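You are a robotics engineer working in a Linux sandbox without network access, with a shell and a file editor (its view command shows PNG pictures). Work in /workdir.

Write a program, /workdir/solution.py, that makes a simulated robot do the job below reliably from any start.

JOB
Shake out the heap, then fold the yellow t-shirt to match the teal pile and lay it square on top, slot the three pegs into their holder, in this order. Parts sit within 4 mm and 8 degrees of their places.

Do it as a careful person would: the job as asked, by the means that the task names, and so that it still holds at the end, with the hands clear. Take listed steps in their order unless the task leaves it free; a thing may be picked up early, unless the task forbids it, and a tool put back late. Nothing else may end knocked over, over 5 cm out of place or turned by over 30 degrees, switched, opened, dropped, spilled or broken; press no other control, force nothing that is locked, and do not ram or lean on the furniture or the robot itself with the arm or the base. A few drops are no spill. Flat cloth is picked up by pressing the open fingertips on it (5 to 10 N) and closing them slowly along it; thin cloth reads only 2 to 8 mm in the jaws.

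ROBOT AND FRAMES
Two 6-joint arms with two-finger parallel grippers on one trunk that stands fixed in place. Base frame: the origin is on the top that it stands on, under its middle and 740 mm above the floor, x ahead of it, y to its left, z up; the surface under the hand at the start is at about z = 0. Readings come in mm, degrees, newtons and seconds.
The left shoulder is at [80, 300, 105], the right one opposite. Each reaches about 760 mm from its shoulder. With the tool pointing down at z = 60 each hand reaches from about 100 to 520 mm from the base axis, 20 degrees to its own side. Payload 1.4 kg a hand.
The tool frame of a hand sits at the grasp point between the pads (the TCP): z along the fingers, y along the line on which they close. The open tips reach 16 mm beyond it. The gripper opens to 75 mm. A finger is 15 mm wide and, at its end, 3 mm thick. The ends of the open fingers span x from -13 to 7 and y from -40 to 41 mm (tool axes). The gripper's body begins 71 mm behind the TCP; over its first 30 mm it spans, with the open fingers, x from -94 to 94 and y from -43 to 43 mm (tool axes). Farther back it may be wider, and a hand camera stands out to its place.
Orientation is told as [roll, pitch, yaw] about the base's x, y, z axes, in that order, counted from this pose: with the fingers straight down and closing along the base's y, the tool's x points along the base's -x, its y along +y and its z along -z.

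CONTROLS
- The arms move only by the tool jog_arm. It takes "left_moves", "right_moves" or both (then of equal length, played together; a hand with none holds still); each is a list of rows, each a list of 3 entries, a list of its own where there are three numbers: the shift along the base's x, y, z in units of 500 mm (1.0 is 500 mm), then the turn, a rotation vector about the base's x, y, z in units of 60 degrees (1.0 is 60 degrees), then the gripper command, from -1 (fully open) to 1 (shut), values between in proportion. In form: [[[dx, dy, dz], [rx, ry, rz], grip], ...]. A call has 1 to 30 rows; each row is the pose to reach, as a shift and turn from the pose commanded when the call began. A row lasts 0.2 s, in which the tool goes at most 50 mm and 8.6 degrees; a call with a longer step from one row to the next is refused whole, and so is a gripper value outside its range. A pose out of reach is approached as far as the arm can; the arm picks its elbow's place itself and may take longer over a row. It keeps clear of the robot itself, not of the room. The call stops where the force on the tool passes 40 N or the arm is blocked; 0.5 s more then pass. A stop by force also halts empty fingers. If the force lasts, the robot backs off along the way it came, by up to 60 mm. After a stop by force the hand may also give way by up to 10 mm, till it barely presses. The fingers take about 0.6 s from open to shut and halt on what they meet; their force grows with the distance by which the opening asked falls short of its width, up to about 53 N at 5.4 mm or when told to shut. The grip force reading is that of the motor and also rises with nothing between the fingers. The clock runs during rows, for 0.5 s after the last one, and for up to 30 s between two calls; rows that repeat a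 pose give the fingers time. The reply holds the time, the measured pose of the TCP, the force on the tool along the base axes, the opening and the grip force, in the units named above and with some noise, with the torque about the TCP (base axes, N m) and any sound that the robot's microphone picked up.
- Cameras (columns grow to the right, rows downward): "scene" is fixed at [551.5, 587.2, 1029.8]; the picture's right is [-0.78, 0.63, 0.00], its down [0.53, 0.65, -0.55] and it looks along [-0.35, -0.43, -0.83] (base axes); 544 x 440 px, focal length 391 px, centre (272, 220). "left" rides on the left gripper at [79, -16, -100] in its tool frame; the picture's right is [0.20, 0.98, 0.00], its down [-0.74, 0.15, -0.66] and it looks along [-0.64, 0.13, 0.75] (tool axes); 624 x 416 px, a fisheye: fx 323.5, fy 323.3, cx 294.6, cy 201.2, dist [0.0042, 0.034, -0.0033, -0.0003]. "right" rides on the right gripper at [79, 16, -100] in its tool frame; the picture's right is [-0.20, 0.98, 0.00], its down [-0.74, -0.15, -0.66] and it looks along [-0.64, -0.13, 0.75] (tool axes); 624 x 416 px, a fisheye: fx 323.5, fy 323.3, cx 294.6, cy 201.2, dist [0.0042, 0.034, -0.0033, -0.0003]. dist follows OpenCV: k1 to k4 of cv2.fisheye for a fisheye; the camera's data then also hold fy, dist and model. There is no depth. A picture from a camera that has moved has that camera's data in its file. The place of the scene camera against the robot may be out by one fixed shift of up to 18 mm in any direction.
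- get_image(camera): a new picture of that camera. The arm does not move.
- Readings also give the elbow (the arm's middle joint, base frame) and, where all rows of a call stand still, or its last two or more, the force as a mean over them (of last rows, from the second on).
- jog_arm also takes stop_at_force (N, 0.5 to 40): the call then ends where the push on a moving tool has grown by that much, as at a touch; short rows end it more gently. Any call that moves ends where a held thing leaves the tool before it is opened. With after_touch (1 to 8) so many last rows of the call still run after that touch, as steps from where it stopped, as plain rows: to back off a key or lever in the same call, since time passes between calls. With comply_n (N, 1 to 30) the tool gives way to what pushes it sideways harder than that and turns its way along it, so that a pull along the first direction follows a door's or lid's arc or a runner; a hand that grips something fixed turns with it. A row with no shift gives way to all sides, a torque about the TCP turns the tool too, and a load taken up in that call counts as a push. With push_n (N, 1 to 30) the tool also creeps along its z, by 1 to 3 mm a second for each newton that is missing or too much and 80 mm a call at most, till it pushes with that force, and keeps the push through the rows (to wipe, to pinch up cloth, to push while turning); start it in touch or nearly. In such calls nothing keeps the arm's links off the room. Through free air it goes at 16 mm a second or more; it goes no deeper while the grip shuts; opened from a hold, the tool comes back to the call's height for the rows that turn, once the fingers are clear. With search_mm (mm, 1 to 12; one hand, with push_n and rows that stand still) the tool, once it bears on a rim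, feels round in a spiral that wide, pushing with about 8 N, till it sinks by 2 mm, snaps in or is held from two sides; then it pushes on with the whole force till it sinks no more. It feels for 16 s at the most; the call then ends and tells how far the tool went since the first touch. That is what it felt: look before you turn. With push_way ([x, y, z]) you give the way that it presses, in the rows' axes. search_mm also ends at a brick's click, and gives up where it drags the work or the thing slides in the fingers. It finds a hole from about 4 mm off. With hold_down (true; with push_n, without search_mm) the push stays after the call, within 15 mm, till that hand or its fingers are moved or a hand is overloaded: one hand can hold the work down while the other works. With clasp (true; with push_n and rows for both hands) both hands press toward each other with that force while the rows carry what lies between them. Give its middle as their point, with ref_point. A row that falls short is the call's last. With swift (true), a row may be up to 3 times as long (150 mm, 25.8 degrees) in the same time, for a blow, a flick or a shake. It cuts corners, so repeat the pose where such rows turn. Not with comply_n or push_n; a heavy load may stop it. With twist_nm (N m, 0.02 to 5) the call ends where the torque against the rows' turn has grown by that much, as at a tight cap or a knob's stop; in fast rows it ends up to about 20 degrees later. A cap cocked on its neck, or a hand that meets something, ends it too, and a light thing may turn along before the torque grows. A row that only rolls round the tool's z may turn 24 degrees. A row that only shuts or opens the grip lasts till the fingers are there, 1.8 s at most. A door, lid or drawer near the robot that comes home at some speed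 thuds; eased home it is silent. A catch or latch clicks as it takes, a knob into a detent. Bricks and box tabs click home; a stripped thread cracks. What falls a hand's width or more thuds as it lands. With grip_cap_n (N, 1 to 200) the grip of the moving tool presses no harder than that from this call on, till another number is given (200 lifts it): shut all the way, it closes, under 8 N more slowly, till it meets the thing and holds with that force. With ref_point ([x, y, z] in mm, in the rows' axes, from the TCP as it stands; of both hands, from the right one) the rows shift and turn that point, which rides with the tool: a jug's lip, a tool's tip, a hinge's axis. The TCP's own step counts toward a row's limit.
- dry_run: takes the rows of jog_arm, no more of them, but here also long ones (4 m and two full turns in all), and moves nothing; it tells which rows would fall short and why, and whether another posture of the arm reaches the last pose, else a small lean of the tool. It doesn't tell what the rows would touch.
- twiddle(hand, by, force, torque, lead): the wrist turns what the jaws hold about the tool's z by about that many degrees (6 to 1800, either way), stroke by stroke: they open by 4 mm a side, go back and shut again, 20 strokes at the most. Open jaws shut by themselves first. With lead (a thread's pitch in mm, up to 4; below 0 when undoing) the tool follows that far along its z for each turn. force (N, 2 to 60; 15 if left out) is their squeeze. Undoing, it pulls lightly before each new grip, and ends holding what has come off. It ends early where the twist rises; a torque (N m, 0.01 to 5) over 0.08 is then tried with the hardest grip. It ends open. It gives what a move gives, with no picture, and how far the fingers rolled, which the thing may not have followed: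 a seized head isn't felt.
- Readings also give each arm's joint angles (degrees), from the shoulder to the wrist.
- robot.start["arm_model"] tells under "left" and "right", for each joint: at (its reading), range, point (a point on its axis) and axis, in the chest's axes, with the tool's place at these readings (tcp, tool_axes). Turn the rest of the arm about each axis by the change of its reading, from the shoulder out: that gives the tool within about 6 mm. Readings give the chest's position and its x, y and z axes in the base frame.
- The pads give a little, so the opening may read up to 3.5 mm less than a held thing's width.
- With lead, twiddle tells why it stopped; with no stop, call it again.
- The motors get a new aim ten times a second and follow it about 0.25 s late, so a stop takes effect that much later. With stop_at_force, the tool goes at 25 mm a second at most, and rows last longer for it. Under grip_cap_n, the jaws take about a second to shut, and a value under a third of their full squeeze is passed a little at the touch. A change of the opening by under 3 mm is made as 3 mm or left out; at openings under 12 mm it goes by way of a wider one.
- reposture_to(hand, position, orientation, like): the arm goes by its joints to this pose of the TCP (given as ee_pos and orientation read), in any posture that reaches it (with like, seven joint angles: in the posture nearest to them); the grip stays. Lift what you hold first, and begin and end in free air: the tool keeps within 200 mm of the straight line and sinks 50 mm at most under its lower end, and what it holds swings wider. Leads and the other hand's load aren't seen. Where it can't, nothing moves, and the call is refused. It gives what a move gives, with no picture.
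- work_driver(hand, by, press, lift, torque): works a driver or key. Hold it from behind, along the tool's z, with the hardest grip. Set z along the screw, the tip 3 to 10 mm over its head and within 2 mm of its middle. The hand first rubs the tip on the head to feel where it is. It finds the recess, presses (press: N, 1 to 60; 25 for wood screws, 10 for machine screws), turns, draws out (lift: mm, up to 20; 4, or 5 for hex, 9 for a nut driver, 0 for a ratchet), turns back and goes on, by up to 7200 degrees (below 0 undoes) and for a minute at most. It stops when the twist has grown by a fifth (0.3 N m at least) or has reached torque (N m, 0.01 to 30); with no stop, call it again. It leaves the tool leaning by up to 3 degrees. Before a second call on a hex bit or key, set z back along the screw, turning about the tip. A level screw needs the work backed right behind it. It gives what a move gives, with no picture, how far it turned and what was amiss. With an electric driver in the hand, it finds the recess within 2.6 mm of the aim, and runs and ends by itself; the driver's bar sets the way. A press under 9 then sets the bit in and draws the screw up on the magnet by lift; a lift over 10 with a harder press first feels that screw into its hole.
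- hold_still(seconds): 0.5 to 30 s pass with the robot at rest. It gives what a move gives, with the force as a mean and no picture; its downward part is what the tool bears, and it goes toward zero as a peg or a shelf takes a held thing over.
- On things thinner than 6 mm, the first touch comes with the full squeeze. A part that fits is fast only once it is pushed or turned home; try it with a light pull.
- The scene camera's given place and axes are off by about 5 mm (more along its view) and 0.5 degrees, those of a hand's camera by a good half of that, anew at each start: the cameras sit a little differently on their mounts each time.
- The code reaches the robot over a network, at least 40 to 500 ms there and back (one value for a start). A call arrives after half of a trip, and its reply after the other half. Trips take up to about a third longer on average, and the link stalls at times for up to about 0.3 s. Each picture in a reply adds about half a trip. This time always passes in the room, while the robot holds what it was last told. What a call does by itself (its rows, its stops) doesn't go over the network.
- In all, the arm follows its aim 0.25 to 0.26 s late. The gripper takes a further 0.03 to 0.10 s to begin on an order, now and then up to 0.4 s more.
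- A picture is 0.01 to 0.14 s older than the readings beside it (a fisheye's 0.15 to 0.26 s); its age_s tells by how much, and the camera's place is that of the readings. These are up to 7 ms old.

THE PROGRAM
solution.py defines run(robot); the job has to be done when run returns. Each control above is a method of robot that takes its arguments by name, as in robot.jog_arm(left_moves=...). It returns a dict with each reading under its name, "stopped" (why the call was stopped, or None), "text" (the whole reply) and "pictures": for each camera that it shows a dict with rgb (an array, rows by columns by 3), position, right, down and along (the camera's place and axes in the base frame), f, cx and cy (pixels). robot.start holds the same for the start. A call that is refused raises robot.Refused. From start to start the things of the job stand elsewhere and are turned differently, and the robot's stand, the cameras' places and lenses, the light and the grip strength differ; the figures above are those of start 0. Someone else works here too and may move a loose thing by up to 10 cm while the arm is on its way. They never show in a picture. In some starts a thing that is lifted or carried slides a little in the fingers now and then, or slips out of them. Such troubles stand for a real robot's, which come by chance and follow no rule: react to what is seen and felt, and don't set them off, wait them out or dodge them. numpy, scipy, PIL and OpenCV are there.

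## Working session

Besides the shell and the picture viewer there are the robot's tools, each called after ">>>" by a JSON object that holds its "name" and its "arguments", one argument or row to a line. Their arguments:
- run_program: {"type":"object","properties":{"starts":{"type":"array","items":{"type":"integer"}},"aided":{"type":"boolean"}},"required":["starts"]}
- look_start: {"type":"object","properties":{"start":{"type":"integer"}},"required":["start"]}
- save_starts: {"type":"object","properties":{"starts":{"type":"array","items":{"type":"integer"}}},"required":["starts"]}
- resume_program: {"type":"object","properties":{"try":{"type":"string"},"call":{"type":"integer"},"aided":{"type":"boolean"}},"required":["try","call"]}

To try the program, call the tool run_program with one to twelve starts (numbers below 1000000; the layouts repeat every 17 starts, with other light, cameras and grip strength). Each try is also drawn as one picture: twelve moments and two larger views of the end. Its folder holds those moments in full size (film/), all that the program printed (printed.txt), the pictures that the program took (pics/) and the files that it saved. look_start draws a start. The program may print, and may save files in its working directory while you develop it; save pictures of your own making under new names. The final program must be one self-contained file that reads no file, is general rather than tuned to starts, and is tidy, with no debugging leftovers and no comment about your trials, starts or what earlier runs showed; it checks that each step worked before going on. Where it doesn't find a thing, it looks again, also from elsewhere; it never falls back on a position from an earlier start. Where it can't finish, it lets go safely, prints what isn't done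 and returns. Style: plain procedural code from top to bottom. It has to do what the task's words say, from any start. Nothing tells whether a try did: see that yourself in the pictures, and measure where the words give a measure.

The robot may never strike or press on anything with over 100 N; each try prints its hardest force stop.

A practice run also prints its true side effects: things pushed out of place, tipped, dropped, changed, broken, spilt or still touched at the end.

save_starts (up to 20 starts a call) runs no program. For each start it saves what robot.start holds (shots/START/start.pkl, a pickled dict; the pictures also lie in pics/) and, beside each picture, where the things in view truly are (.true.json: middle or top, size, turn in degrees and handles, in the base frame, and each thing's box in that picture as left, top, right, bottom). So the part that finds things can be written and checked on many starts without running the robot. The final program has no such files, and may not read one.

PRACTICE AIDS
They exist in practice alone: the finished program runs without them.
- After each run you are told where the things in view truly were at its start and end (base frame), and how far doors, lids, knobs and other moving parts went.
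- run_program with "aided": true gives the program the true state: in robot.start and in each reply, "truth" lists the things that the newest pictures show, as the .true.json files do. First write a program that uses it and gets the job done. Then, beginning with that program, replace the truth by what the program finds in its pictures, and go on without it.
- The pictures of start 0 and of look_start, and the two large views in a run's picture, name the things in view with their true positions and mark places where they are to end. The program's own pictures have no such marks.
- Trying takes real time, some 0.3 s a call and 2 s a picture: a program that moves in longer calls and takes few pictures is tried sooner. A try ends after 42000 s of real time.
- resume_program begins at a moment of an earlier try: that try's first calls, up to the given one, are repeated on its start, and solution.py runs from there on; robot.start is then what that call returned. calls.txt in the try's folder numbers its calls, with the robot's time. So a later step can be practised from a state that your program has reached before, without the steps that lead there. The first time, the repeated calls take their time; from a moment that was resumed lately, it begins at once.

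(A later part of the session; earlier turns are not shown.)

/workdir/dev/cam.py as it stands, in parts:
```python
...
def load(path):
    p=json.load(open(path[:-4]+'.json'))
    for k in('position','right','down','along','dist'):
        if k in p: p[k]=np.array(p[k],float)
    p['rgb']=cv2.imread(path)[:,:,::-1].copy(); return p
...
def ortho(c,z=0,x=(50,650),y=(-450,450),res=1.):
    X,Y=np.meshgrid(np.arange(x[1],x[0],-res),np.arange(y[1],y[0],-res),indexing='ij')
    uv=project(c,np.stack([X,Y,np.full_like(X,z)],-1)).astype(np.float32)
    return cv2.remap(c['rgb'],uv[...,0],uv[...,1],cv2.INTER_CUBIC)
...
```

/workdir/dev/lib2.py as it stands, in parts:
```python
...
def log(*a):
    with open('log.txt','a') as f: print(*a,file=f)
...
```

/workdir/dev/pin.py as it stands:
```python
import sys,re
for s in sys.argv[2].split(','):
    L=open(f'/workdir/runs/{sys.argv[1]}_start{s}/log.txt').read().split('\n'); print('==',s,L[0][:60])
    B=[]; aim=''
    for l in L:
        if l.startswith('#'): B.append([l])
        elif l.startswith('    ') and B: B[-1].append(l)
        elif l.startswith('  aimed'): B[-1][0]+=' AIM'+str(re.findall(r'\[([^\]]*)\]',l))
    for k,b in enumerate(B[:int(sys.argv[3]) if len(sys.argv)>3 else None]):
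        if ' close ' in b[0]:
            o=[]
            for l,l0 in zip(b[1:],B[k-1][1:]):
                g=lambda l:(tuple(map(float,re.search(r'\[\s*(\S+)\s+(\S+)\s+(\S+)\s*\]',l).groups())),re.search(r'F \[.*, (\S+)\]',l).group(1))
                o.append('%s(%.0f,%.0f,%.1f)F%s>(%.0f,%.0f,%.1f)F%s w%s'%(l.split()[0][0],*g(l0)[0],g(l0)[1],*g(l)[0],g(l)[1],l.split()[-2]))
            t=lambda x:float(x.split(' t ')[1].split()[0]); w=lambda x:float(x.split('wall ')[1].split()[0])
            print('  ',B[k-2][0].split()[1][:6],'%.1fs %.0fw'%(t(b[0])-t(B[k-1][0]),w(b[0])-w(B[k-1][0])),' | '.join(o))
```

View /tmp/a.png

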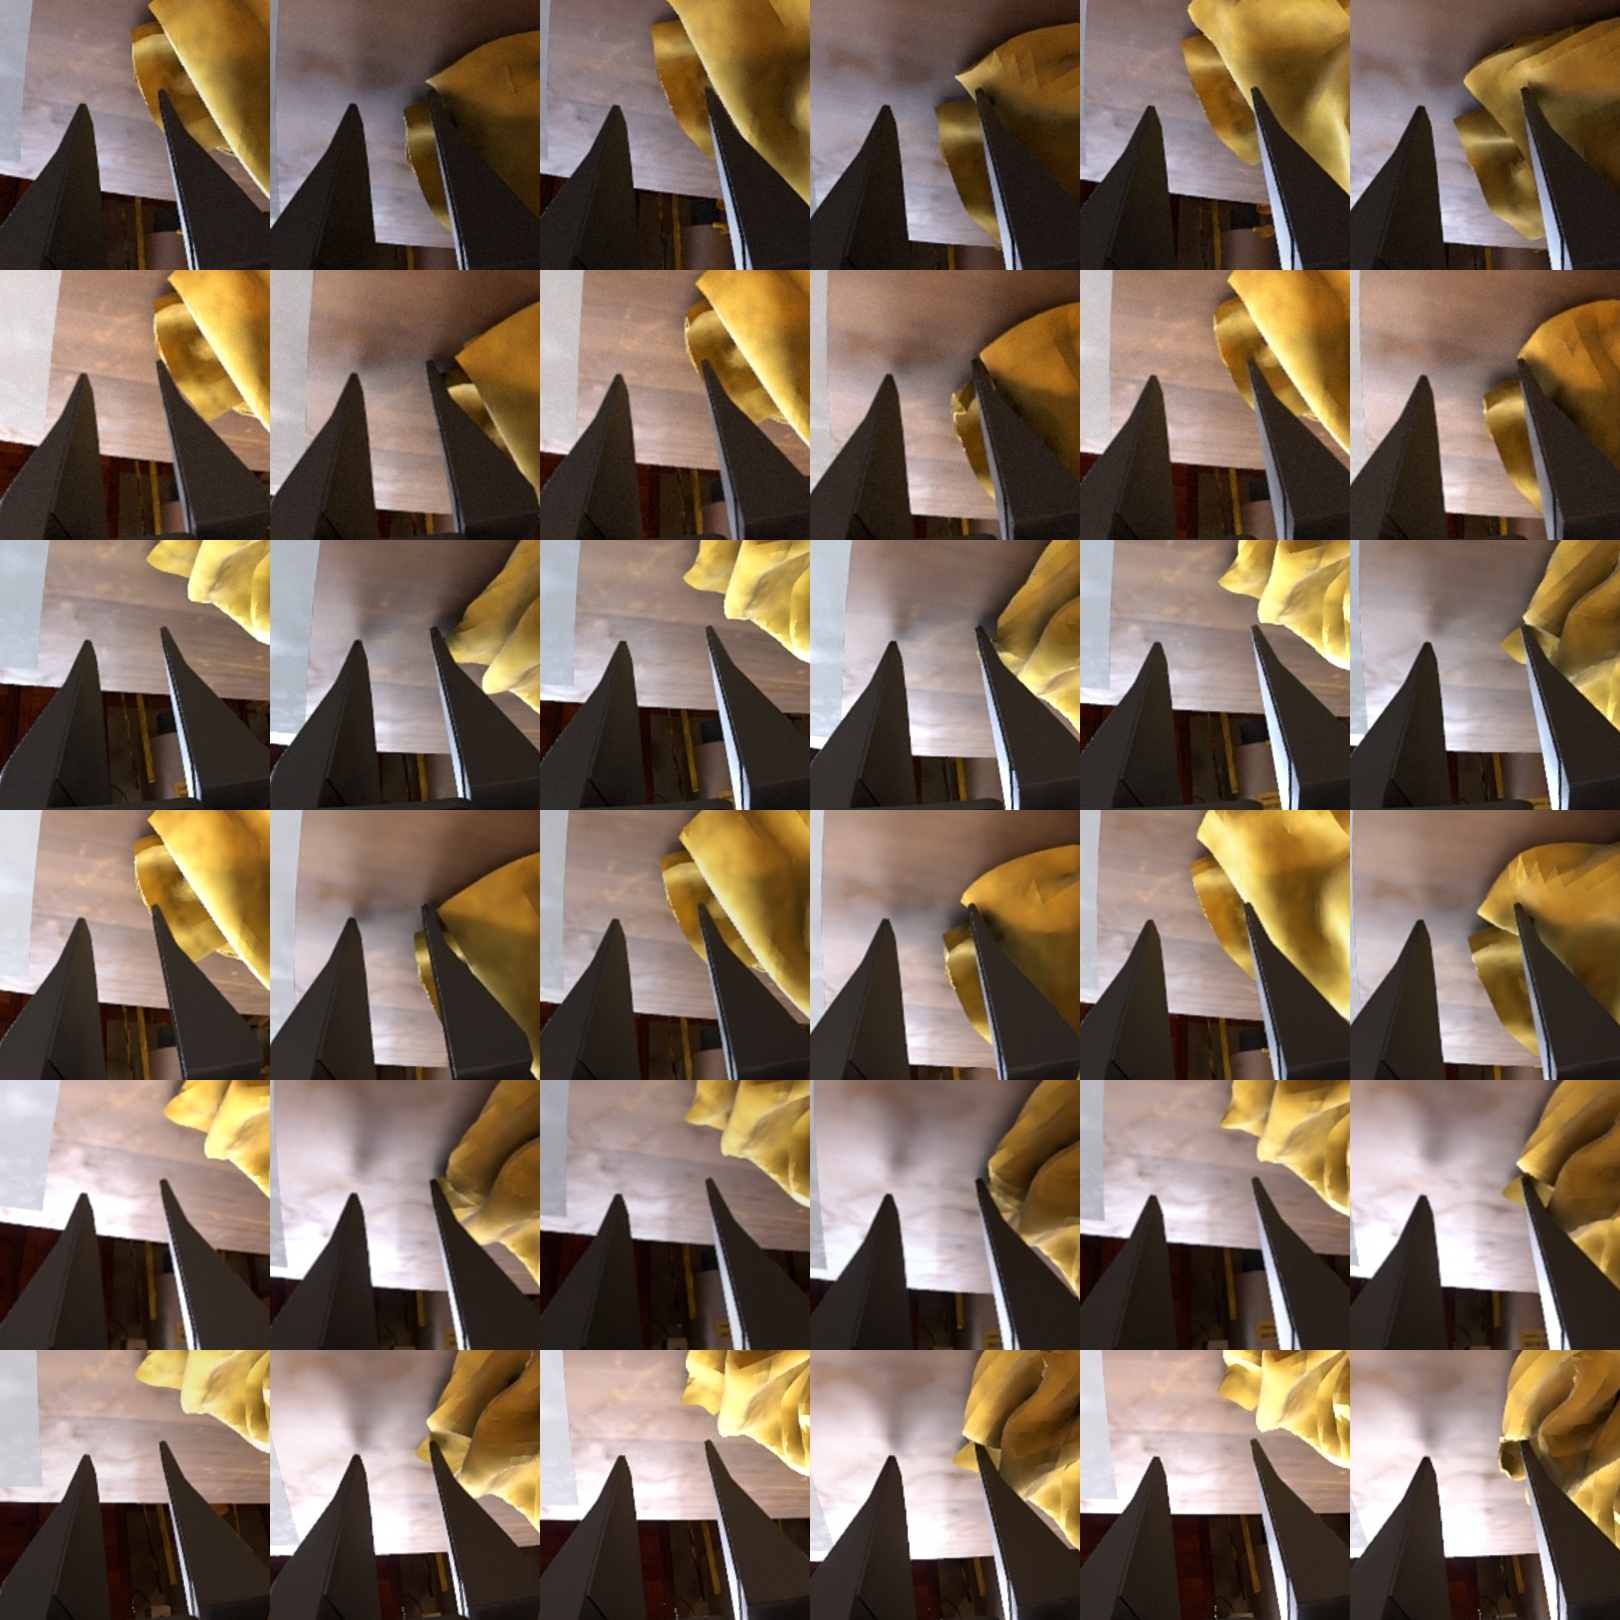

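```bash
cd /workdir/dev; python3 - <<'E'
import pickle
from cam import *
L=pickle.load(open('../runs/006_start1/log.pkl','rb'))
I=[]
for tag,c,r,p in L:
    if c=='scene' and tag in('it0','it1','it2','flat','side','packet','end'):
        im=ortho(p,5,(60,620),(-330,330) if tag!='end' else (-750,-90),1.6); cv2.putText(im,tag,(3,14),0,.5,(255,255,255),1); I.append(im)
I+=[I[0]*0]*(-len(I)%4)
cv2.imwrite('/tmp/a.png',np.vstack([np.hstack(I[i:i+4]) for i in range(0,len(I),4)])[:,:,::-1])
E
grep -E 'TRUTH (it.|flat|side|packet|end|hang2|carry) |FACE|span|MISS|reach|stopped' ../runs/006_start1/log.txt | sed "s/'centre.*'top_z/top/" | cut -c1-250; python3 pin.py 006 1; ls ../runs/006_start1 | tr '\n' ' '
```

```text
span 250.70331916814217 tension 0.78929686277596 over 1.1072923396955048
span 299.91787225396473 tension 0.5923929861324261 over 1.5000157967842256
span 350.0672281211418 tension 0.504364334112645 over 1.5000157967842256
span 401.27769112187934 tension 0.3552257322353758 over 1.5000157967842256
span 452.2033714772699 tension 1.2000241498054642 over 1.5000157967842256
span 494.74508580234783 tension 1.2954416419876351 over 4.12747289561031
span 480.0783126164196 tension -0.15008528920442177
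  TRUTH it0 {top': 28.0, 'own_corners': [[490.0, -155.0, 2.0], [492.0, 154.0, 7.0], [187.0, 236.0, 1.0], [192.0, -238.0, 1.0]], 'lies_open': 0.78, 'neck': [252.0, -2.0, 2.0]}
span 275.7334695910216 tension -0.4060227269449973
  TRUTH hang2 {top': 445.0, 'own_corners': [[319.0, -144.0, 438.0], [309.0, 147.0, 426.0], [295.0, 205.0, 87.0], [301.0, -172.0, 88.0]], 'lies_open': 0.2, 'neck': [313.0, 6.0, 11.0]}
  TRUTH flat {top': 33.0, 'own_corners': [[151.0, -144.0, 20.0], [131.0, 148.0, 13.0], [469.0, 242.0, 9.0], [500.0, -112.0, 18.0]], 'lies_open': 0.9, 'neck': [546.0, 27.0, 8.0]}
FACE 118760.0
  TRUTH side {top': 42.0, 'own_corners': [[140.0, -135.0, 15.0], [138.0, 11.0, 9.0], [478.0, 2.0, 42.0], [495.0, -109.0, 18.0]], 'lies_open': 0.66, 'neck': [543.0, 28.0, 4.0]}
  TRUTH side {top': 42.0, 'own_corners': [[135.0, -21.0, 10.0], [137.0, 4.0, 11.0], [475.0, 21.0, 35.0], [495.0, -6.0, 7.0]], 'lies_open': 0.51, 'neck': [543.0, 30.0, 4.0]}
  TRUTH packet {top': 51.0, 'own_corners': [[523.0, 0.0, 19.0], [511.0, 34.0, 43.0], [479.0, 19.0, 28.0], [492.0, -7.0, 6.0]], 'lies_open': 0.28, 'neck': [543.0, 26.0, 5.0]}
  TRUTH carry {top': 279.0, 'own_corners': [[505.0, -3.0, 73.0], [516.0, 51.0, 60.0], [527.0, 10.0, 107.0], [466.0, -39.0, 43.0]], 'lies_open': 0.13, 'neck': [518.0, 46.0, 39.0]}
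  TRUTH carry {top': 308.0, 'own_corners': [[186.0, -555.0, 105.0], [239.0, -522.0, 60.0], [111.0, -462.0, 19.0], [139.0, -583.0, 74.0]], 'lies_open': 0.15, 'neck': [224.0, -537.0, 62.0]}
  TRUTH end {top': 120.0, 'own_corners': [[198.0, -555.0, 61.0], [240.0, -522.0, 51.0], [125.0, -443.0, 9.0], [175.0, -605.0, 22.0]], 'lies_open': 0.26, 'neck': [217.0, -529.0, 51.0]}
== 1 {'type': 'B', 'deep': 20, 'slide': 0, 'shake2': 0, 'flip': 1
   heap 2.9s 236w l(319,284,1.5)F7.9>(322,273,1.4)F6.0 w2.6 | r(421,78,5.8)F7.5>(420,92,5.3)F5.9 w2.6
   hem 3.0s 49w l(485,141,2.4)F1.4>(476,141,1.3)F7.6 w3.2 | r(486,-140,4.0)F1.6>(477,-141,1.2)F6.7 w2.6
   side 2.8s 65w l(449,225,5.2)F10.5>(457,214,5.6)F5.9 w3.5 | r(141,146,9.6)F8.6>(143,143,7.0)F6.3 w2.9
   side 3.0s 94w r(491,-121,6.6)F3.3>(496,-107,5.1)F4.3 w2.3 | l(160,-139,8.7)F8.7>(160,-131,7.1)F5.2 w1.7
   hemfol 3.0s 49w l(143,57,9.5)F11.7>(154,56,9.4)F9.4 w2.9 | r(147,-54,6.7)F4.6>(160,-48,6.3)F4.7 w3.5
   packet 2.4s 48w r(332,10,5.3)F10.6>(349,22,5.8)F7.4 w3.2
calls.txt film film.png log.pkl log.txt pics printed.txt solution.py v002_heap-over_left.jpg v003_heap-over_right.jpg v005_heap-down_left.jpg v006_heap-down_right.jpg v017_hang_scene.jpg v019_tolay_scene.jpg v021_first-held_left.jpg v022_first-held_right.jpg v025_first-off_left.jpg v026_first-off_right.jpg v028_it0_scene.jpg v030_hem-over_left.jpg v031_hem-over_right.jpg v033_hem-down_left.jpg v034_hem-down_right.jpg v037_hang2_scene.jpg v039_tolay_scene.jpg v041_hem-held_left.jpg v042_hem-held_right.jpg v045_hem-off_left.jpg v046_hem-off_right.jpg v048_flat_scene.jpg v050_collar_left.jpg v052_side-over_left.jpg v053_side-over_right.jpg v055_side-down_left.jpg v056_side-down_right.jpg v059_side-held_left.jpg v060_side-held_right.jpg v063_side-off_left.jpg v064_side-off_right.jpg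 v066_side_scene.jpg v068_side-over_right.jpg v069_side-over_left.jpg v071_side-down_right.jpg v072_side-down_left.jpg v075_side-held_left.jpg v076_side-held_right.jpg v079_side-off_left.jpg v080_side-off_right.jpg v082_side_scene.jpg v084_strip-view_left.jpg v087_hemfold-over_left.jpg v088_hemfold-over_right.jpg v090_hemfold-down_left.jpg v091_hemfold-down_right.jpg v094_half-held_left.jpg v095_half-held_right.jpg v098_half-off_left.jpg v099_half-off_right.jpg v101_packet_scene.jpg v103_packet-view_left.jpg v106_packet-over_right.jpg v108_packet-down_right.jpg v111_carry_scene.jpg v112_carry_right.jpg v113_carry_left.jpg v115_carry_scene.jpg v116_carry_right.jpg v118_put-held_right.jpg v121_put-off_right.jpg v123_end_scene.jpg v125_end-view_right.jpg 
```

View /tmp/a.png

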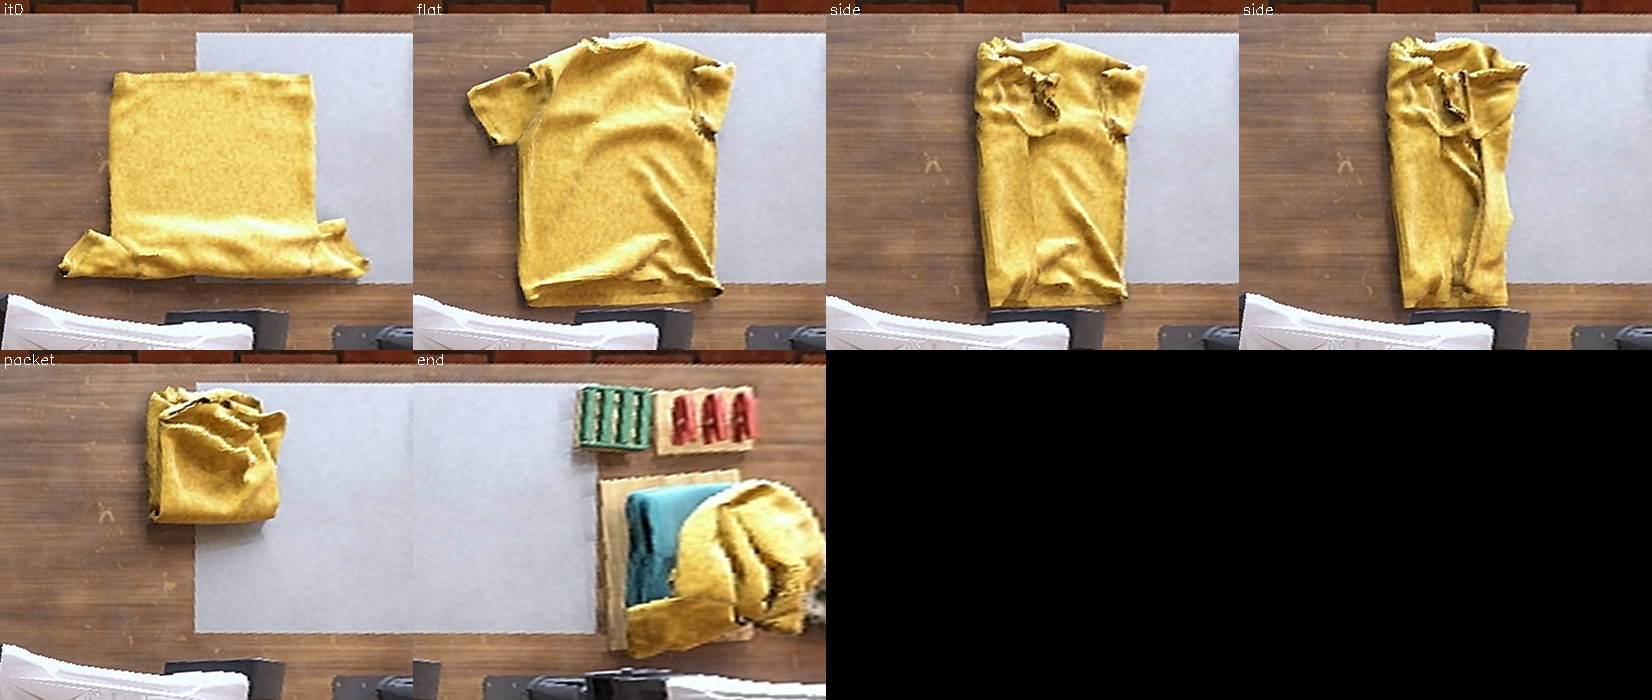

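```bash
cd /workdir; ls; ls dev; ls runs; wc -l dev/*.py
```

```text
dev
pics
runs
shots
solution.py
start0
arms.py
cam.py
e1.py
e2.py
e3.py
e4.py
e5.py
fake.py
ids.py
kin.py
lib0.py
lib1.py
lib2.py
lib3.py
mont.py
pin.py
scan.py
sheet.py
ws.txt
002_start3
003_start11
003_start3
003_start4
003_start6
003_start9
004_start1
004_start13
004_start15
004_start16
004_start2
004_start3
004_start4
004_start5
004_start6
004_start7
004_start8
004_start9
005_start1
005_start13
005_start15
005_start2
005_start3
005_start4
005_start6
005_start9
006_start1
006_start13
006_start15
006_start16
006_start2
006_start3
006_start4
006_start5
006_start6
006_start7
006_start8
006_start9
   30 dev/arms.py
   39 dev/cam.py
   22 dev/e1.py
   64 dev/e2.py
  116 dev/e3.py
   31 dev/e4.py
  125 dev/e5.py
   44 dev/fake.py
    1 dev/ids.py
   30 dev/kin.py
   39 dev/lib0.py
  118 dev/lib1.py
  121 dev/lib2.py
  128 dev/lib3.py
   13 dev/mont.py
   16 dev/pin.py
   32 dev/scan.py
   19 dev/sheet.py
  988 total
```

```bash
cd /workdir/dev; cat lib2.py
```

```text
import time, pickle
import numpy as np
import cv2
from scipy.spatial.transform import Rotation as Rot
R0=np.diag([-1.,1,-1])
ST={}
HANDS=('left','right'); SIDE={'left':1,'right':-1}
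BASE={'left':np.array([60.,300.]),'right':np.array([60.,-300.])}
TIP=np.array([-3.,0,16])
def log(*a):
    with open('log.txt','a') as f: print(*a,file=f)
def unit(v): v=np.asarray(v,float); return v/(np.linalg.norm(v)+1e-12)
def at(p,z): return np.array([p[0],p[1],z],float)
def ori(roll,pitch,yaw): return Rot.from_euler('xyz',[roll,pitch,yaw],degrees=True).as_matrix()@R0
def tilt(v): return Rot.from_rotvec([v[1],-v[0],0],degrees=True).as_matrix()
def pose(h):
    r=ST['r']; R=ori(*r[h+'_orientation']); return np.array(r[h+'_ee_pos'],float)+R@TIP, R
def joints(h,p,R):
    w=np.asarray(p,float)-R@(TIP+np.array([43.5,0,166.5]))
    d=w[:2]-BASE[h]; az=np.arctan2(d[1],d[0])
    e=np.array([np.cos(az),np.sin(az),0]); n=np.array([-e[1],e[0],0]); z=R[:,2]
    a=np.arctan2(z@e,z[2])%(2*np.pi)
    side=np.arcsin(np.clip(z@n,-1,1))
    r=np.hypot(*d)-20-73.9*np.sin(a); hh=w[2]-105-73.9*np.cos(a)
    D=np.hypot(r,hh); c=(D*D-264**2-252.2**2)/(2*264*252.2)
    if abs(c)>1: return None
    b=np.arccos(c); q2=np.arctan2(r,hh)-np.arctan2(252.2*np.sin(b),264+252.2*np.cos(b))
    x0=e*np.cos(a)-np.array([0,0,1])*np.sin(a)
    roll=np.arctan2(np.cross(x0,R[:,0])@z,x0@R[:,0])
    return np.degrees([az,q2,b+np.radians(13.77),a-q2-b-np.radians(13.77),side,roll])
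def reachable(h,p,R,m=3):
    q=joints(h,p,R)
    return q is not None and abs(q[0])<140 and -88+m<q[1]<118-m and 20+4*m<q[2]<175-m and abs(q[3])<88-m and abs(q[4])<88-m and abs(q[5])<118-m
def lean_to_reach(h,p,R,m=3):
    e=unit(p[:2]-BASE[h])
    for k in range(0,110):
        for t in (k,-k):
            if reachable(h,p,tilt(e*t)@R,m): return tilt(e*t)@R
    log('UNREACHABLE',h,np.round(p))
    return R
def aim(h,p,yaw,lean=(0,0)): return lean_to_reach(h,np.asarray(p,float),tilt(lean)@ori(0,0,yaw),4)
def yaw_for(h,p,d):
    az=np.degrees(np.arctan2(*(np.asarray(p[:2])-BASE[h])[::-1]))
    return az+(np.degrees(np.arctan2(d[1],d[0]))-90-az+90)%180-90
def init(robot):
    ST['robot']=robot; ST['r']=robot.start; ST['w']={'left':75,'right':75}; ST['t0']=time.time(); ST['log']=[]
    ST['truth']=robot.start.get('truth',[]); ST['n']=0
def note(r,tag='',hands=HANDS):
    ST['r']=r; ST['n']+=1
    extra=[l for l in r['text'].split('\n') if not l.startswith(('time_s','left_','right_','chest','stop')) and 'allow a turn' not in l]
    log('#%d'%ST['n'],tag,'t',r['time_s'],'wall %.0f'%(time.time()-ST['t0']),r['stopped'] or '',extra or '')
    for h in hands:
        log('   ',h,pose(h)[0].round(1),r[h+'_orientation'],'F',r[h+'_wrist_force'],'w',r[h+'_grip_width'],r[h+'_grip_force'])
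    return r
def play(tag,rows,**kw):
    n=max(len(v) for v in rows.values())
    for s in range(0,n,30):
        a={}
        for h,v in rows.items():
            v=v+[v[-1]]*(n-len(v))
            p0,Rc=pose(h) if s==0 else v[s-1][:2]
            a[h+'_moves']=[[list((p-R@TIP-p0+Rc@TIP)/500),list(Rot.from_matrix(R@Rc.T).as_rotvec(degrees=True)/60),float(np.clip(1-2*w/75,-1,1))] for p,R,w in v[s:s+30]]
            ST['w'][h]=v[min(s+30,n)-1][2]
        r=note(ST['robot'].jog_arm(**a,**kw),tag,list(rows))
        if r['stopped']: break
    return r
def slerp(Ra,Rb,t): return Rot.from_rotvec(Rot.from_matrix(Rb@Ra.T).as_rotvec()*t).as_matrix()@Ra
def retime(dense,speed,turn):
    n=len(next(iter(dense.values())))
    cost=np.zeros(n)
    for v in dense.values():
        P=np.array([x[0]-x[1]@TIP for x in v]); Q=Rot.from_matrix([x[1] for x in v])
        cost[1:]=np.maximum(cost[1:],np.maximum(np.linalg.norm(np.diff(P,axis=0),axis=1)/speed,np.degrees((Q[1:]*Q[:-1].inv()).magnitude())/turn))
    s=np.cumsum(cost+1e-6); m=max(1,int(np.ceil(s[-1])))
    u=np.interp(np.linspace(0,s[-1],m+1)[1:],s,np.arange(n))
    out={}
    for h,v in dense.items():
        out[h]=[]
        for x in u:
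            i=min(int(x),n-2); f=x-i
            out[h].append((v[i][0]*(1-f)+v[i+1][0]*f,slerp(v[i][1],v[i+1][1],f)))
    return out
def go(tag,W,speed=48,turn=8.2,hold=0,grip=None,**kw):
    dense={}
    for h,way in W.items():
        if isinstance(way,tuple): way=[way]
        pts=[pose(h)]
        for p,R in way:
            p=np.array(p,float); pts.append((p,pts[-1][1] if R is None else aim(h,p,R) if np.isscalar(R) else R))
        dense[h]=[pts[0]]
        for (pa,Ra),(pb,Rb) in zip(pts,pts[1:]):
            for t in np.linspace(0,1,9)[1:]:
                p=pa+(pb-pa)*t; dense[h].append((p,lean_to_reach(h,p,slerp(Ra,Rb,t),2)))
    if kw.get('swift'): speed,turn=speed*2.5,turn*2.5
    rows=retime(dense,speed,turn)
    return play(tag,{h:[(p,R,ST['w'][h] if grip is None else grip) for p,R in v+[v[-1]]*hold] for h,v in rows.items()},**kw)
def jaws(tag,hands,*widths,**kw):
    return play(tag,{h:[(*pose(h),w) for w in widths] for h in hands},**kw)
def look(tag,*cams):
    out={}
    for c in cams:
        r=ST['robot'].get_image(camera=c); out[c]=r['pictures'][c]; ST['n']+=1
        ST['log'].append((tag,c,{k:v for k,v in r.items() if k not in('pictures','text')},out[c]))
        cv2.imwrite('v%03d_%s_%s.jpg'%(ST['n'],tag,c),out[c]['rgb'][:,:,::-1],[1,93])
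        if 'truth' in r and c==cams[0]:
            for t in r['truth']:
                if 'yellow' in t['name']:
                    ST['truth']=r['truth']
                    log('  TRUTH',tag,{k:np.round(v,2).tolist() for k,v in t.items() if k not in('name','box')})
    return out
def dump(): pickle.dump(ST['log'],open('log.pkl','wb'))
def truth(name): return [t for t in ST['truth'] if name in t['name']]
def shake(hands,vec,n=2):
    rows={}
    for h in hands:
        p,R=pose(h)
        rows[h]=[(p+np.array(vec,float),R,0),(p,R,0)]*n
    return play('shake',rows,swift=True)
def which(robot):
    k=robot.start['pictures']['scene']['position']
    return min(IDS,key=lambda i:np.hypot(IDS[i][0]-k[0],IDS[i][1]-k[1]))
```

```bash
cd /workdir/dev; cat lib3.py; cat e5.py
```

```text
def rz(deg): return Rot.from_euler('z',deg,degrees=True).as_matrix()
def azim(h,p): return np.degrees(np.arctan2(*(np.asarray(p[:2])-BASE[h])[::-1]))
def left_of(d): return np.array([-d[1],d[0]])
RADII=np.repeat([65,20,69,40,10,15,20.],4)
def links(h,p,R):
    q=np.radians(joints(h,p,R)); e=np.array([np.cos(q[0]),np.sin(q[0]),0]); up=np.array([0,0,1.])
    sh=at(BASE[h],105)+20*e; el=sh+264*(e*np.sin(q[1])+up*np.cos(q[1]))
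    b=q[1]+q[2]-np.radians(13.77); wr=el+252.2*(e*np.sin(b)+up*np.cos(b))
    T=lambda *v: p+R@(np.array(v,float)-TIP)
    segs=[(sh,el),(el,wr),(wr,T(-43.5,0,-166)),(T(-43.5,0,-166),T(-43.5,0,-120)),(T(-3,-20,10),T(-3,20,10)),(T(-90,0,-85),T(0,0,-85)),(T(-43,-40,-85),T(-43,40,-85))]
    return np.concatenate([np.linspace(a,b,4) for a,b in segs])
def choose(cands):
    """cands: hand -> [(cost, p, R)]; cheapest pair that keeps the arms apart."""
    H=list(cands)
    if len(H)==1: return {H[0]:min(cands[H[0]],key=lambda c:c[0])[2]}
    C=[sorted(cands[h],key=lambda c:c[0])[:60] for h in H]
    A,B=[np.array([links(h,p,R) for _,p,R in c]) for h,c in zip(H,C)]
    gap=(np.linalg.norm(A[:,None,:,None]-B[None,:,None],axis=-1)-RADII[:,None]-RADII).min((2,3))
    cost=np.array([c[0] for c in C[0]])[:,None]+np.array([c[0] for c in C[1]])+3*np.maximum(0,60-gap)
    i,j=np.unravel_index(cost.argmin(),cost.shape)
    log('  gap',gap[i,j].round(),'cost',C[0][i][0],C[1][j][0])
    return {H[0]:C[0][i][2],H[1]:C[1][j][2]}
def pinch_poses(h,p,d,hover,yaw=None):
    out=[]
    for skew in ((0,) if yaw is not None else (0,-15,15,-30,30,-50,50)):
        e=(rz(skew)@at(d,0))[:2]; y0=yaw_for(h,p,e) if yaw is None else yaw
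        for y in ((y0,) if yaw is not None else (y0,y0-180*np.sign(y0-azim(h,p)))):
          for u in range(-32,33,8):
            for v in (0,-6,6,-12,12):
                R=tilt(left_of(e)*u+e*v)@ori(0,0,y)
                if reachable(h,at(p,3),R,4) and reachable(h,at(p,hover),R,2) and reachable(h,at(p+d*18,3),R,3):
                    out.append((abs(u)*.5+abs(v)*3+abs(skew)*.8+abs(y-azim(h,p))*.05,at(p,3),R))
        if len(out)>25: break
    return out
def fly(tag,W,top=120,grip=None,**kw):
    """Free moves, swung about each arm's base."""
    dense={}
    for h,(q,Rq) in W.items():
        p,Rp=pose(h); q=np.array(q,float)
        if np.isscalar(Rq): Rq=aim(h,q,Rq)
        a0,a1=azim(h,p),azim(h,q); r0,r1=[np.linalg.norm(x[:2]-BASE[h]) for x in (p,q)]
        w0,w1=joints(h,p,Rp),joints(h,q,Rq)
        r0l=0 if w0 is None else w0[5]; r1l=0 if w1 is None else w1[5]
        A,B=rz(-a0)@Rp@rz(-r0l),rz(-a1)@Rq@rz(-r1l)
        far=np.linalg.norm((q-p)[:2])>60
        dense[h]=[(p,Rp)]
        for t in np.linspace(0,1,31)[1:]:
            s=np.clip((t-.12)/.76,0,1) if far else t
            z=np.interp(t,[0,.15,.85,1],[p[2],max(p[2],top),max(q[2],top),q[2]]) if far else p[2]+(q[2]-p[2])*t
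            a=a0+(a1-a0)*s; x=at(BASE[h]+(r0+(r1-r0)*s)*np.array([np.cos(np.radians(a)),np.sin(np.radians(a))]),z)
            dense[h].append((x,lean_to_reach(h,x,rz(a)@slerp(A,B,s)@rz(r0l+(r1l-r0l)*s),1.5)))
    swift=kw.pop('swift',True)
    rows=retime(dense,*((110,20) if swift else (45,8)))
    return play(tag,{h:[(p,R,ST['w'][h] if grip is None else grip) for p,R in v] for h,v in rows.items()},swift=swift,**kw)
def park(hands=HANDS): fly('park',{h:((90,SIDE[h]*530,150),SIDE[h]*80) for h in hands},top=130)
def held(h): return ST['r'][h+'_grip_width']>.7
def pinch(tag,tg,w=30,inside=24,hover=40,top=110,yaw={},slide=0,base=0):
    """tg: hand -> (edge point, inward direction)."""
    D={h:unit(np.asarray(d)[:2]) for h,(p,d) in tg.items()}
    C={h:np.asarray(p)[:2]+D[h]*(inside-w/2) for h,(p,d) in tg.items()}
    cands={h:pinch_poses(h,C[h],D[h],hover+base,yaw.get(h)) for h in tg}
    if not all(cands.values()): log('NO POSE',tag,C); raise Stop
    R=choose(cands)
    for h in tg:
        e=unit(R[h][:2,1]); e=e*np.sign(e@D[h]); C[h]=C[h]+(D[h]-e)*(inside-w/2); D[h]=e
    fly(tag+' over',{h:(at(C[h]-D[h]*slide,hover+base),R[h]) for h in tg},top=top,grip=w)
    look(tag+'-over',*tg)
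    if slide: go('down',{h:[(at(C[h]-D[h]*slide,base+11),R[h]),(at(C[h],base+11),R[h]),(at(C[h],base+3),R[h])] for h in tg},speed=15)
    else: go('down',{h:(at(C[h],base+4),R[h]) for h in tg},speed=22)
    log('  aimed',{h:C[h].round(1) for h in tg})
    look(tag+'-down',*tg)
    P={h:pose(h) for h in tg}
    ws=[w,w*.7,w*.35,0,0]
    play('close',{h:[(P[h][0]+at(D[h],0)*((w-x)/2+.3*k),P[h][1],x) for k,x in enumerate(ws)] for h in tg},push_n=6)
    return R
def grab(tag,tg,inside=24,**kw):
    R={}; todo=dict(tg)
    for k in range(3):
        R.update(pinch(tag,todo,inside=inside+7*k,w=kw.get('w',30)+5*k,**{a:b for a,b in kw.items() if a!='w'}))
        todo={h:v for h,v in todo.items() if not held(h)}
        if not todo: return R
        log('MISS',tag,list(todo))
    raise Stop
class Stop(Exception): pass
def tension():
    u=unit(pose('left')[0]-pose('right')[0]); r=ST['r']
    return (np.array(r['right_wrist_force'])-np.array(r['left_wrist_force']))@u/2
def span(): return np.linalg.norm(pose('left')[0]-pose('right')[0])
def both(x,half,z,yaw,y=0): return {h:((x,y+SIDE[h]*half,z),aim(h,(x,y+SIDE[h]*half,z),yaw[h])) for h in HANDS}
def chain(*steps): return {h:[s[h] for s in steps] for h in steps[0]}
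def lay(half,yaw,L,x0,x1,y=0,speed=48):
    T=x1-x0; u=np.sign(T); more=abs(T)-L
    go('to lay',both(x0,half,L+25,yaw,y),hold=V.get('calm',1))
    look('tolay','scene')
    path=[(25,L-5),(L*.25+more*.4+12,L*.75),(L*.6+more*.6+12,L*.4),(L+more*.8-30,45),(L+more,12)]
    go('lay',chain(*[both(x0+u*s,half,z,yaw,y) for s,z in path]),speed=speed)
def release(tag,hands,w=24):
    look(tag+'-held',*hands)
    play('open',{h:[(*pose(h),w)]*1 for h in hands})
    go('off',{h:(pose(h)[0]-pose(h)[1][:,2]*30+(0,0,25),None) for h in hands})
    look(tag+'-off',*hands)
def shirt(): return truth('yellow')[0]
def frame():
    t=shirt(); c=np.array(t['own_corners'])[:,:2]; hc=c[:2].mean(0); n=np.array(t['neck'][:2])
    l=unit(c[0]-c[1]); l=l*np.sign(l[1]); a=np.array([l[1],-l[0]]); a=a*np.sign(a@(n-hc))
    H=dict(zip(HANDS,sorted(c[:2],key=lambda p:-p@l))); U=dict(zip(HANDS,sorted(c[2:],key=lambda p:-p@l)))
    return hc,a,l,H,U,n
def face_up():
    c=np.array(shirt()['own_corners'])[:,:2]; n=np.array(shirt()['neck'][:2]); u,v=c[0]-c[1],n-c[1]
    return u[0]*v[1]-u[1]*v[0]
def end_poses(h,q,R,d,trail):
    out=[]; y=np.degrees(np.arctan2(R[1,1],R[0,1]))-90
    for u in range(-36,37,12):
        for v in range(-24,49,12):
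            S=tilt(left_of(d)*u-d*v)@ori(0,0,y)
            if reachable(h,q,S,4): out.append((abs(u)*.4+abs(v-trail)*.6,q,S))
    return out
def arc(tag,ends,R,height=1.,extra=8,trail=24,end=12,speed=35,top=999):
    P={h:pose(h)[0] for h in ends}
    cands={h:end_poses(h,at(q,end),R[h],unit(q-P[h][:2]),trail) for h,q in ends.items()}
    if not all(cands.values()): log('NO END POSE',ends); raise Stop
    S=choose(cands); W={}
    for h,q in ends.items():
        d=at(q,0)-at(P[h],0); L=np.linalg.norm(d)/2; W[h]=[]
        for a in np.radians([22,45,67,90,112,135,158,180]):
            x=at(P[h],0)+d*(1-np.cos(a))/2; x[2]=P[h][2]+(end-P[h][2])*a/np.pi+min(L*height+extra,top)*np.sin(a)
            W[h].append((x,lean_to_reach(h,x,slerp(R[h],S[h],a/np.pi))))
    go(tag,W,speed=speed)
V={}
def run(robot):
    init(robot); i=which(robot); V.update(VAR[i]); log(V)
    try: job()
    except Stop: log('STOPPED')
    finally: dump()
def see(tag): park(); look(tag,'scene')
def hang(yaw,z):
    half=min(span()/2,130)
    go('lift',chain({h:(at(pose(h)[0],140),None) for h in HANDS},both(380,half,z,yaw)))
    over=0
    while half<245:
        s0=span(); step=min(25,250-half); go('spread',both(380,s0/2+step,z,yaw)); half=span()/2
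        over+=max(0,step-(span()-s0)/2); log('span',span(),'tension',tension(),'over',over)
        if span()-s0<step or tension()>9 or not all(map(held,HANDS)): break
    go('ease',both(380,half-min(over,25)-4,z,yaw)); half=min(half-3,span()/2); log('span',span(),'tension',tension())
    shake(HANDS,(60,0,-40)); look('hang','scene')
    return half
def hem_open():
    hc,a,l,H,U,n=frame(); t=shirt()
    return np.linalg.norm(H['left']-H['right'])>275 and (n-hc)@a>230 and abs(a[0])>.6
def hem_lay(flip):
    hc,a,l,H,U,n=frame(); near=a[0]>0
    tg={h:(H[h]-SIDE[h]*l*12,a) for h in HANDS}
    grab('hem',tg,inside=22,yaw={h:yaw_for(h,(300,SIDE[h]*100),a) for h in HANDS})
    yaw={h:-SIDE[h]*90 for h in HANDS}; half=span()/2
    x=330
    go('lift',chain({h:(at(pose(h)[0]+at(a,0)*60,130),None) for h in HANDS},both(x,half,430,yaw)))
    log('span',span(),'tension',tension())
    if V['shake2']: shake(HANDS,(50,0,-30))
    look('hang2','scene')
    if near==flip: lay(half,yaw,388,120,545)
    else: lay(half,yaw,388,585,150)
    release('hem',HANDS); see('flat')
def job():
    a=b=None
    for it in range(3):
        t=shirt(); C=np.array(t['corners'])[:,:2]
        if it==0: a,b=max(((p,q) for p in C for q in C if p[1]>q[1]),key=lambda x:np.linalg.norm(x[0]-x[1])); da,db=b-a,a-b
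        else:
            c=np.array(t['centre'][:2]); sg=1 if (V['type']=='A')==bool(V['flip']) else -1; low=C[(sg*C[:,0]).argmin()]; rest=[p for p in C if sg*(p[0]-low[0])>60]
            o=max(rest,key=lambda p:np.linalg.norm(p-low)); a,b=sorted((low,o),key=lambda p:-p[1]); da,db=c-a,c-b
        grab('heap',{'left':(a,da),'right':(b,db)},inside=V['deep'],hover=70 if it==0 else 45,top=150,slide=V['slide'] if it==0 else 0)
        yaw={h:float(np.clip(np.degrees(np.arctan2(pose(h)[1][1,1],pose(h)[1][0,1]))-90,-25,25))*0 for h in HANDS}
        half=hang(yaw,430)
        if (V['type']=='A')==bool(V['flip']): lay(half,yaw,335 if half>200 else 360,222,555)
        else: lay(half,yaw,335 if half>200 else 380,560,185)
        release('first',HANDS,40); see('it%d'%it)
        if hem_open(): break
    else: raise Stop
    hem_lay(bool(V['flip']))
    collar()
    hc,a,l,H,U,n=frame()
    if not hem_open(): raise Stop
    mid=(hc+n)/2; a=unit(n-hc); l=left_of(a)*np.sign(left_of(a)[1]); B=V['b']
    def mirror(p,s,b): return p-2*l*((p-mid)@l-s*b)
    def sleeve(h):
        s=SIDE[h]
        if s*(U[h]-mid)@l>195: return (U[h]-a*22-s*l*12,unit(-s*l+a*.3))
        return (n-a*65+s*l*152,-s*l)
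    def corner(h): return (H[h]+a*14,-SIDE[h]*l)
    if V['fold']=='two':
        for h in HANDS:
            s=SIDE[h]; o=HANDS[h=='left']
            R=grab('side',{h:sleeve(h),o:corner(h)},inside=20)
            arc('fold',{k:mirror(pose(k)[0][:2],s,B-(V['more'] if k==o else 0)) for k in HANDS},R,height=V['height'])
            release('side',HANDS); see('side')
    else:
        for what in V['fold']:
            if what=='s':
                for h in HANDS:
                    R=grab('sleeve',{h:sleeve(h)},inside=20)
                    arc('fold',{h:mirror(pose(h)[0][:2],SIDE[h],B)},R,height=V['height'])
                    release('sleeve',[h]); park([h]); look('side','scene')
            else:
                H=frame()[3]
                for h in HANDS:
                    R=grab('corner',{h:(H[h]+a*14,-SIDE[h]*l)},inside=20)
                    q=pose(h)[0][:2]; q=q-l*((q-mid)@l-SIDE[h]*(2*(B-V['more'])-135))
                    arc('fold',{h:q},R,height=V['height'])
                    release('corner',[h]); park([h]); look('side','scene')
            U=frame()[4]
    survey('strip',mid)
    hc,_,_,H,U,n=frame(); hc=hc-l*((hc-mid)@l); off=B-V['more']-22
    R=grab('hemfold',{h:(hc+SIDE[h]*l*off,a) for h in HANDS},inside=24,yaw={h:yaw_for(h,(300,SIDE[h]*100),a) for h in HANDS})
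    L=(n-hc)@a+8; travel=2*(L-225-20)
    arc('half',{h:pose(h)[0][:2]+a*travel for h in HANDS},R,height=V['hh'],extra=0,end=22,speed=45)
    release('half',HANDS); see('packet'); survey('packet',n-a*110)
    edge=hc+a*(L-229); h='right'
    y0=yaw_for(h,edge,a); turn=a[0]<0
    if not turn: y0=max(y0-180,azim(h,edge)-110)
    R=grab('packet',{h:(edge,a)},inside=34,w=46,yaw={h:y0})[h]
    t=max(truth0('teal'),key=lambda t:t['centre'][2]); u=(rz(t['yaw']-90)@[1,0,0])[:2]; c=np.array(t['centre'][:2])
    ya=np.degrees(np.arctan2(a[1],a[0])); y1=y0+(t['yaw']-90)-(ya if not turn else ya%360)
    log('yaws',y0,y1)
    p=pose(h)[0]
    go('lift',{h:[(p+at(a*15,50),None),(p+at(a*70,150),None),(p+at(a*130,270),None)]},speed=40); look('carry','scene',h,'left')
    near=c-u*120
    fly('carry',{h:(at(near,275),y1)},top=275,swift=False); look('carry','scene',h)
    go('put',{h:[(at(near+u*s,50+z),y1) for s,z in ((20,200),(90,130),(170,55),(215,14))]},speed=35)
    release('put',[h],36); see('end'); survey('end',c,['right'])
def truth0(name): return [t for t in ST['robot'].start['truth'] if name in t['name']]
def survey(tag,c,hands=['left']):
    for h in hands:
        e=unit(c-BASE[h]); p=at(c+e*10,230)
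        fly('survey',{h:(p,azim(h,p))},grip=75); look(tag+'-view',h)
    park(hands)
def collar():
    hc,a,l,H,U,n=frame(); h='left'; p=at(n+unit(n-BASE[h])*25,110)
    fly('collar',{h:(p,azim(h,p))},grip=75); look('collar',h); log('FACE',face_up())
def var(type,deep,slide,shake2,flip,fold,b,more,height,hh): return dict(locals())
VAR={
 2:var('A',20,0,0,1,'sc',88,8,1.,.7),
 3:var('A',22,14,0,1,'cs',88,8,1.,.5),
 5:var('A',18,0,1,1,'sc',85,15,.8,.9),
 6:var('A',26,18,0,1,'sc',90,0,1.1,.7),
 7:var('A',22,0,1,0,'cs',85,15,1.1,.7),
 9:var('A',24,14,0,0,'sc',88,8,.9,.5),
 1:var('B',20,0,0,1,'two',88,8,1.,.7),
 4:var('B',22,14,0,1,'two',88,0,.8,.5),
 8:var('B',18,0,1,1,'sc',88,8,1.,.7),
 13:var('B',24,18,0,1,'two',85,15,1.,.9),
 15:var('B',22,0,1,0,'two',88,8,.9,.7),
 16:var('B',24,14,0,1,'cs',88,8,1.,.7),
}
```

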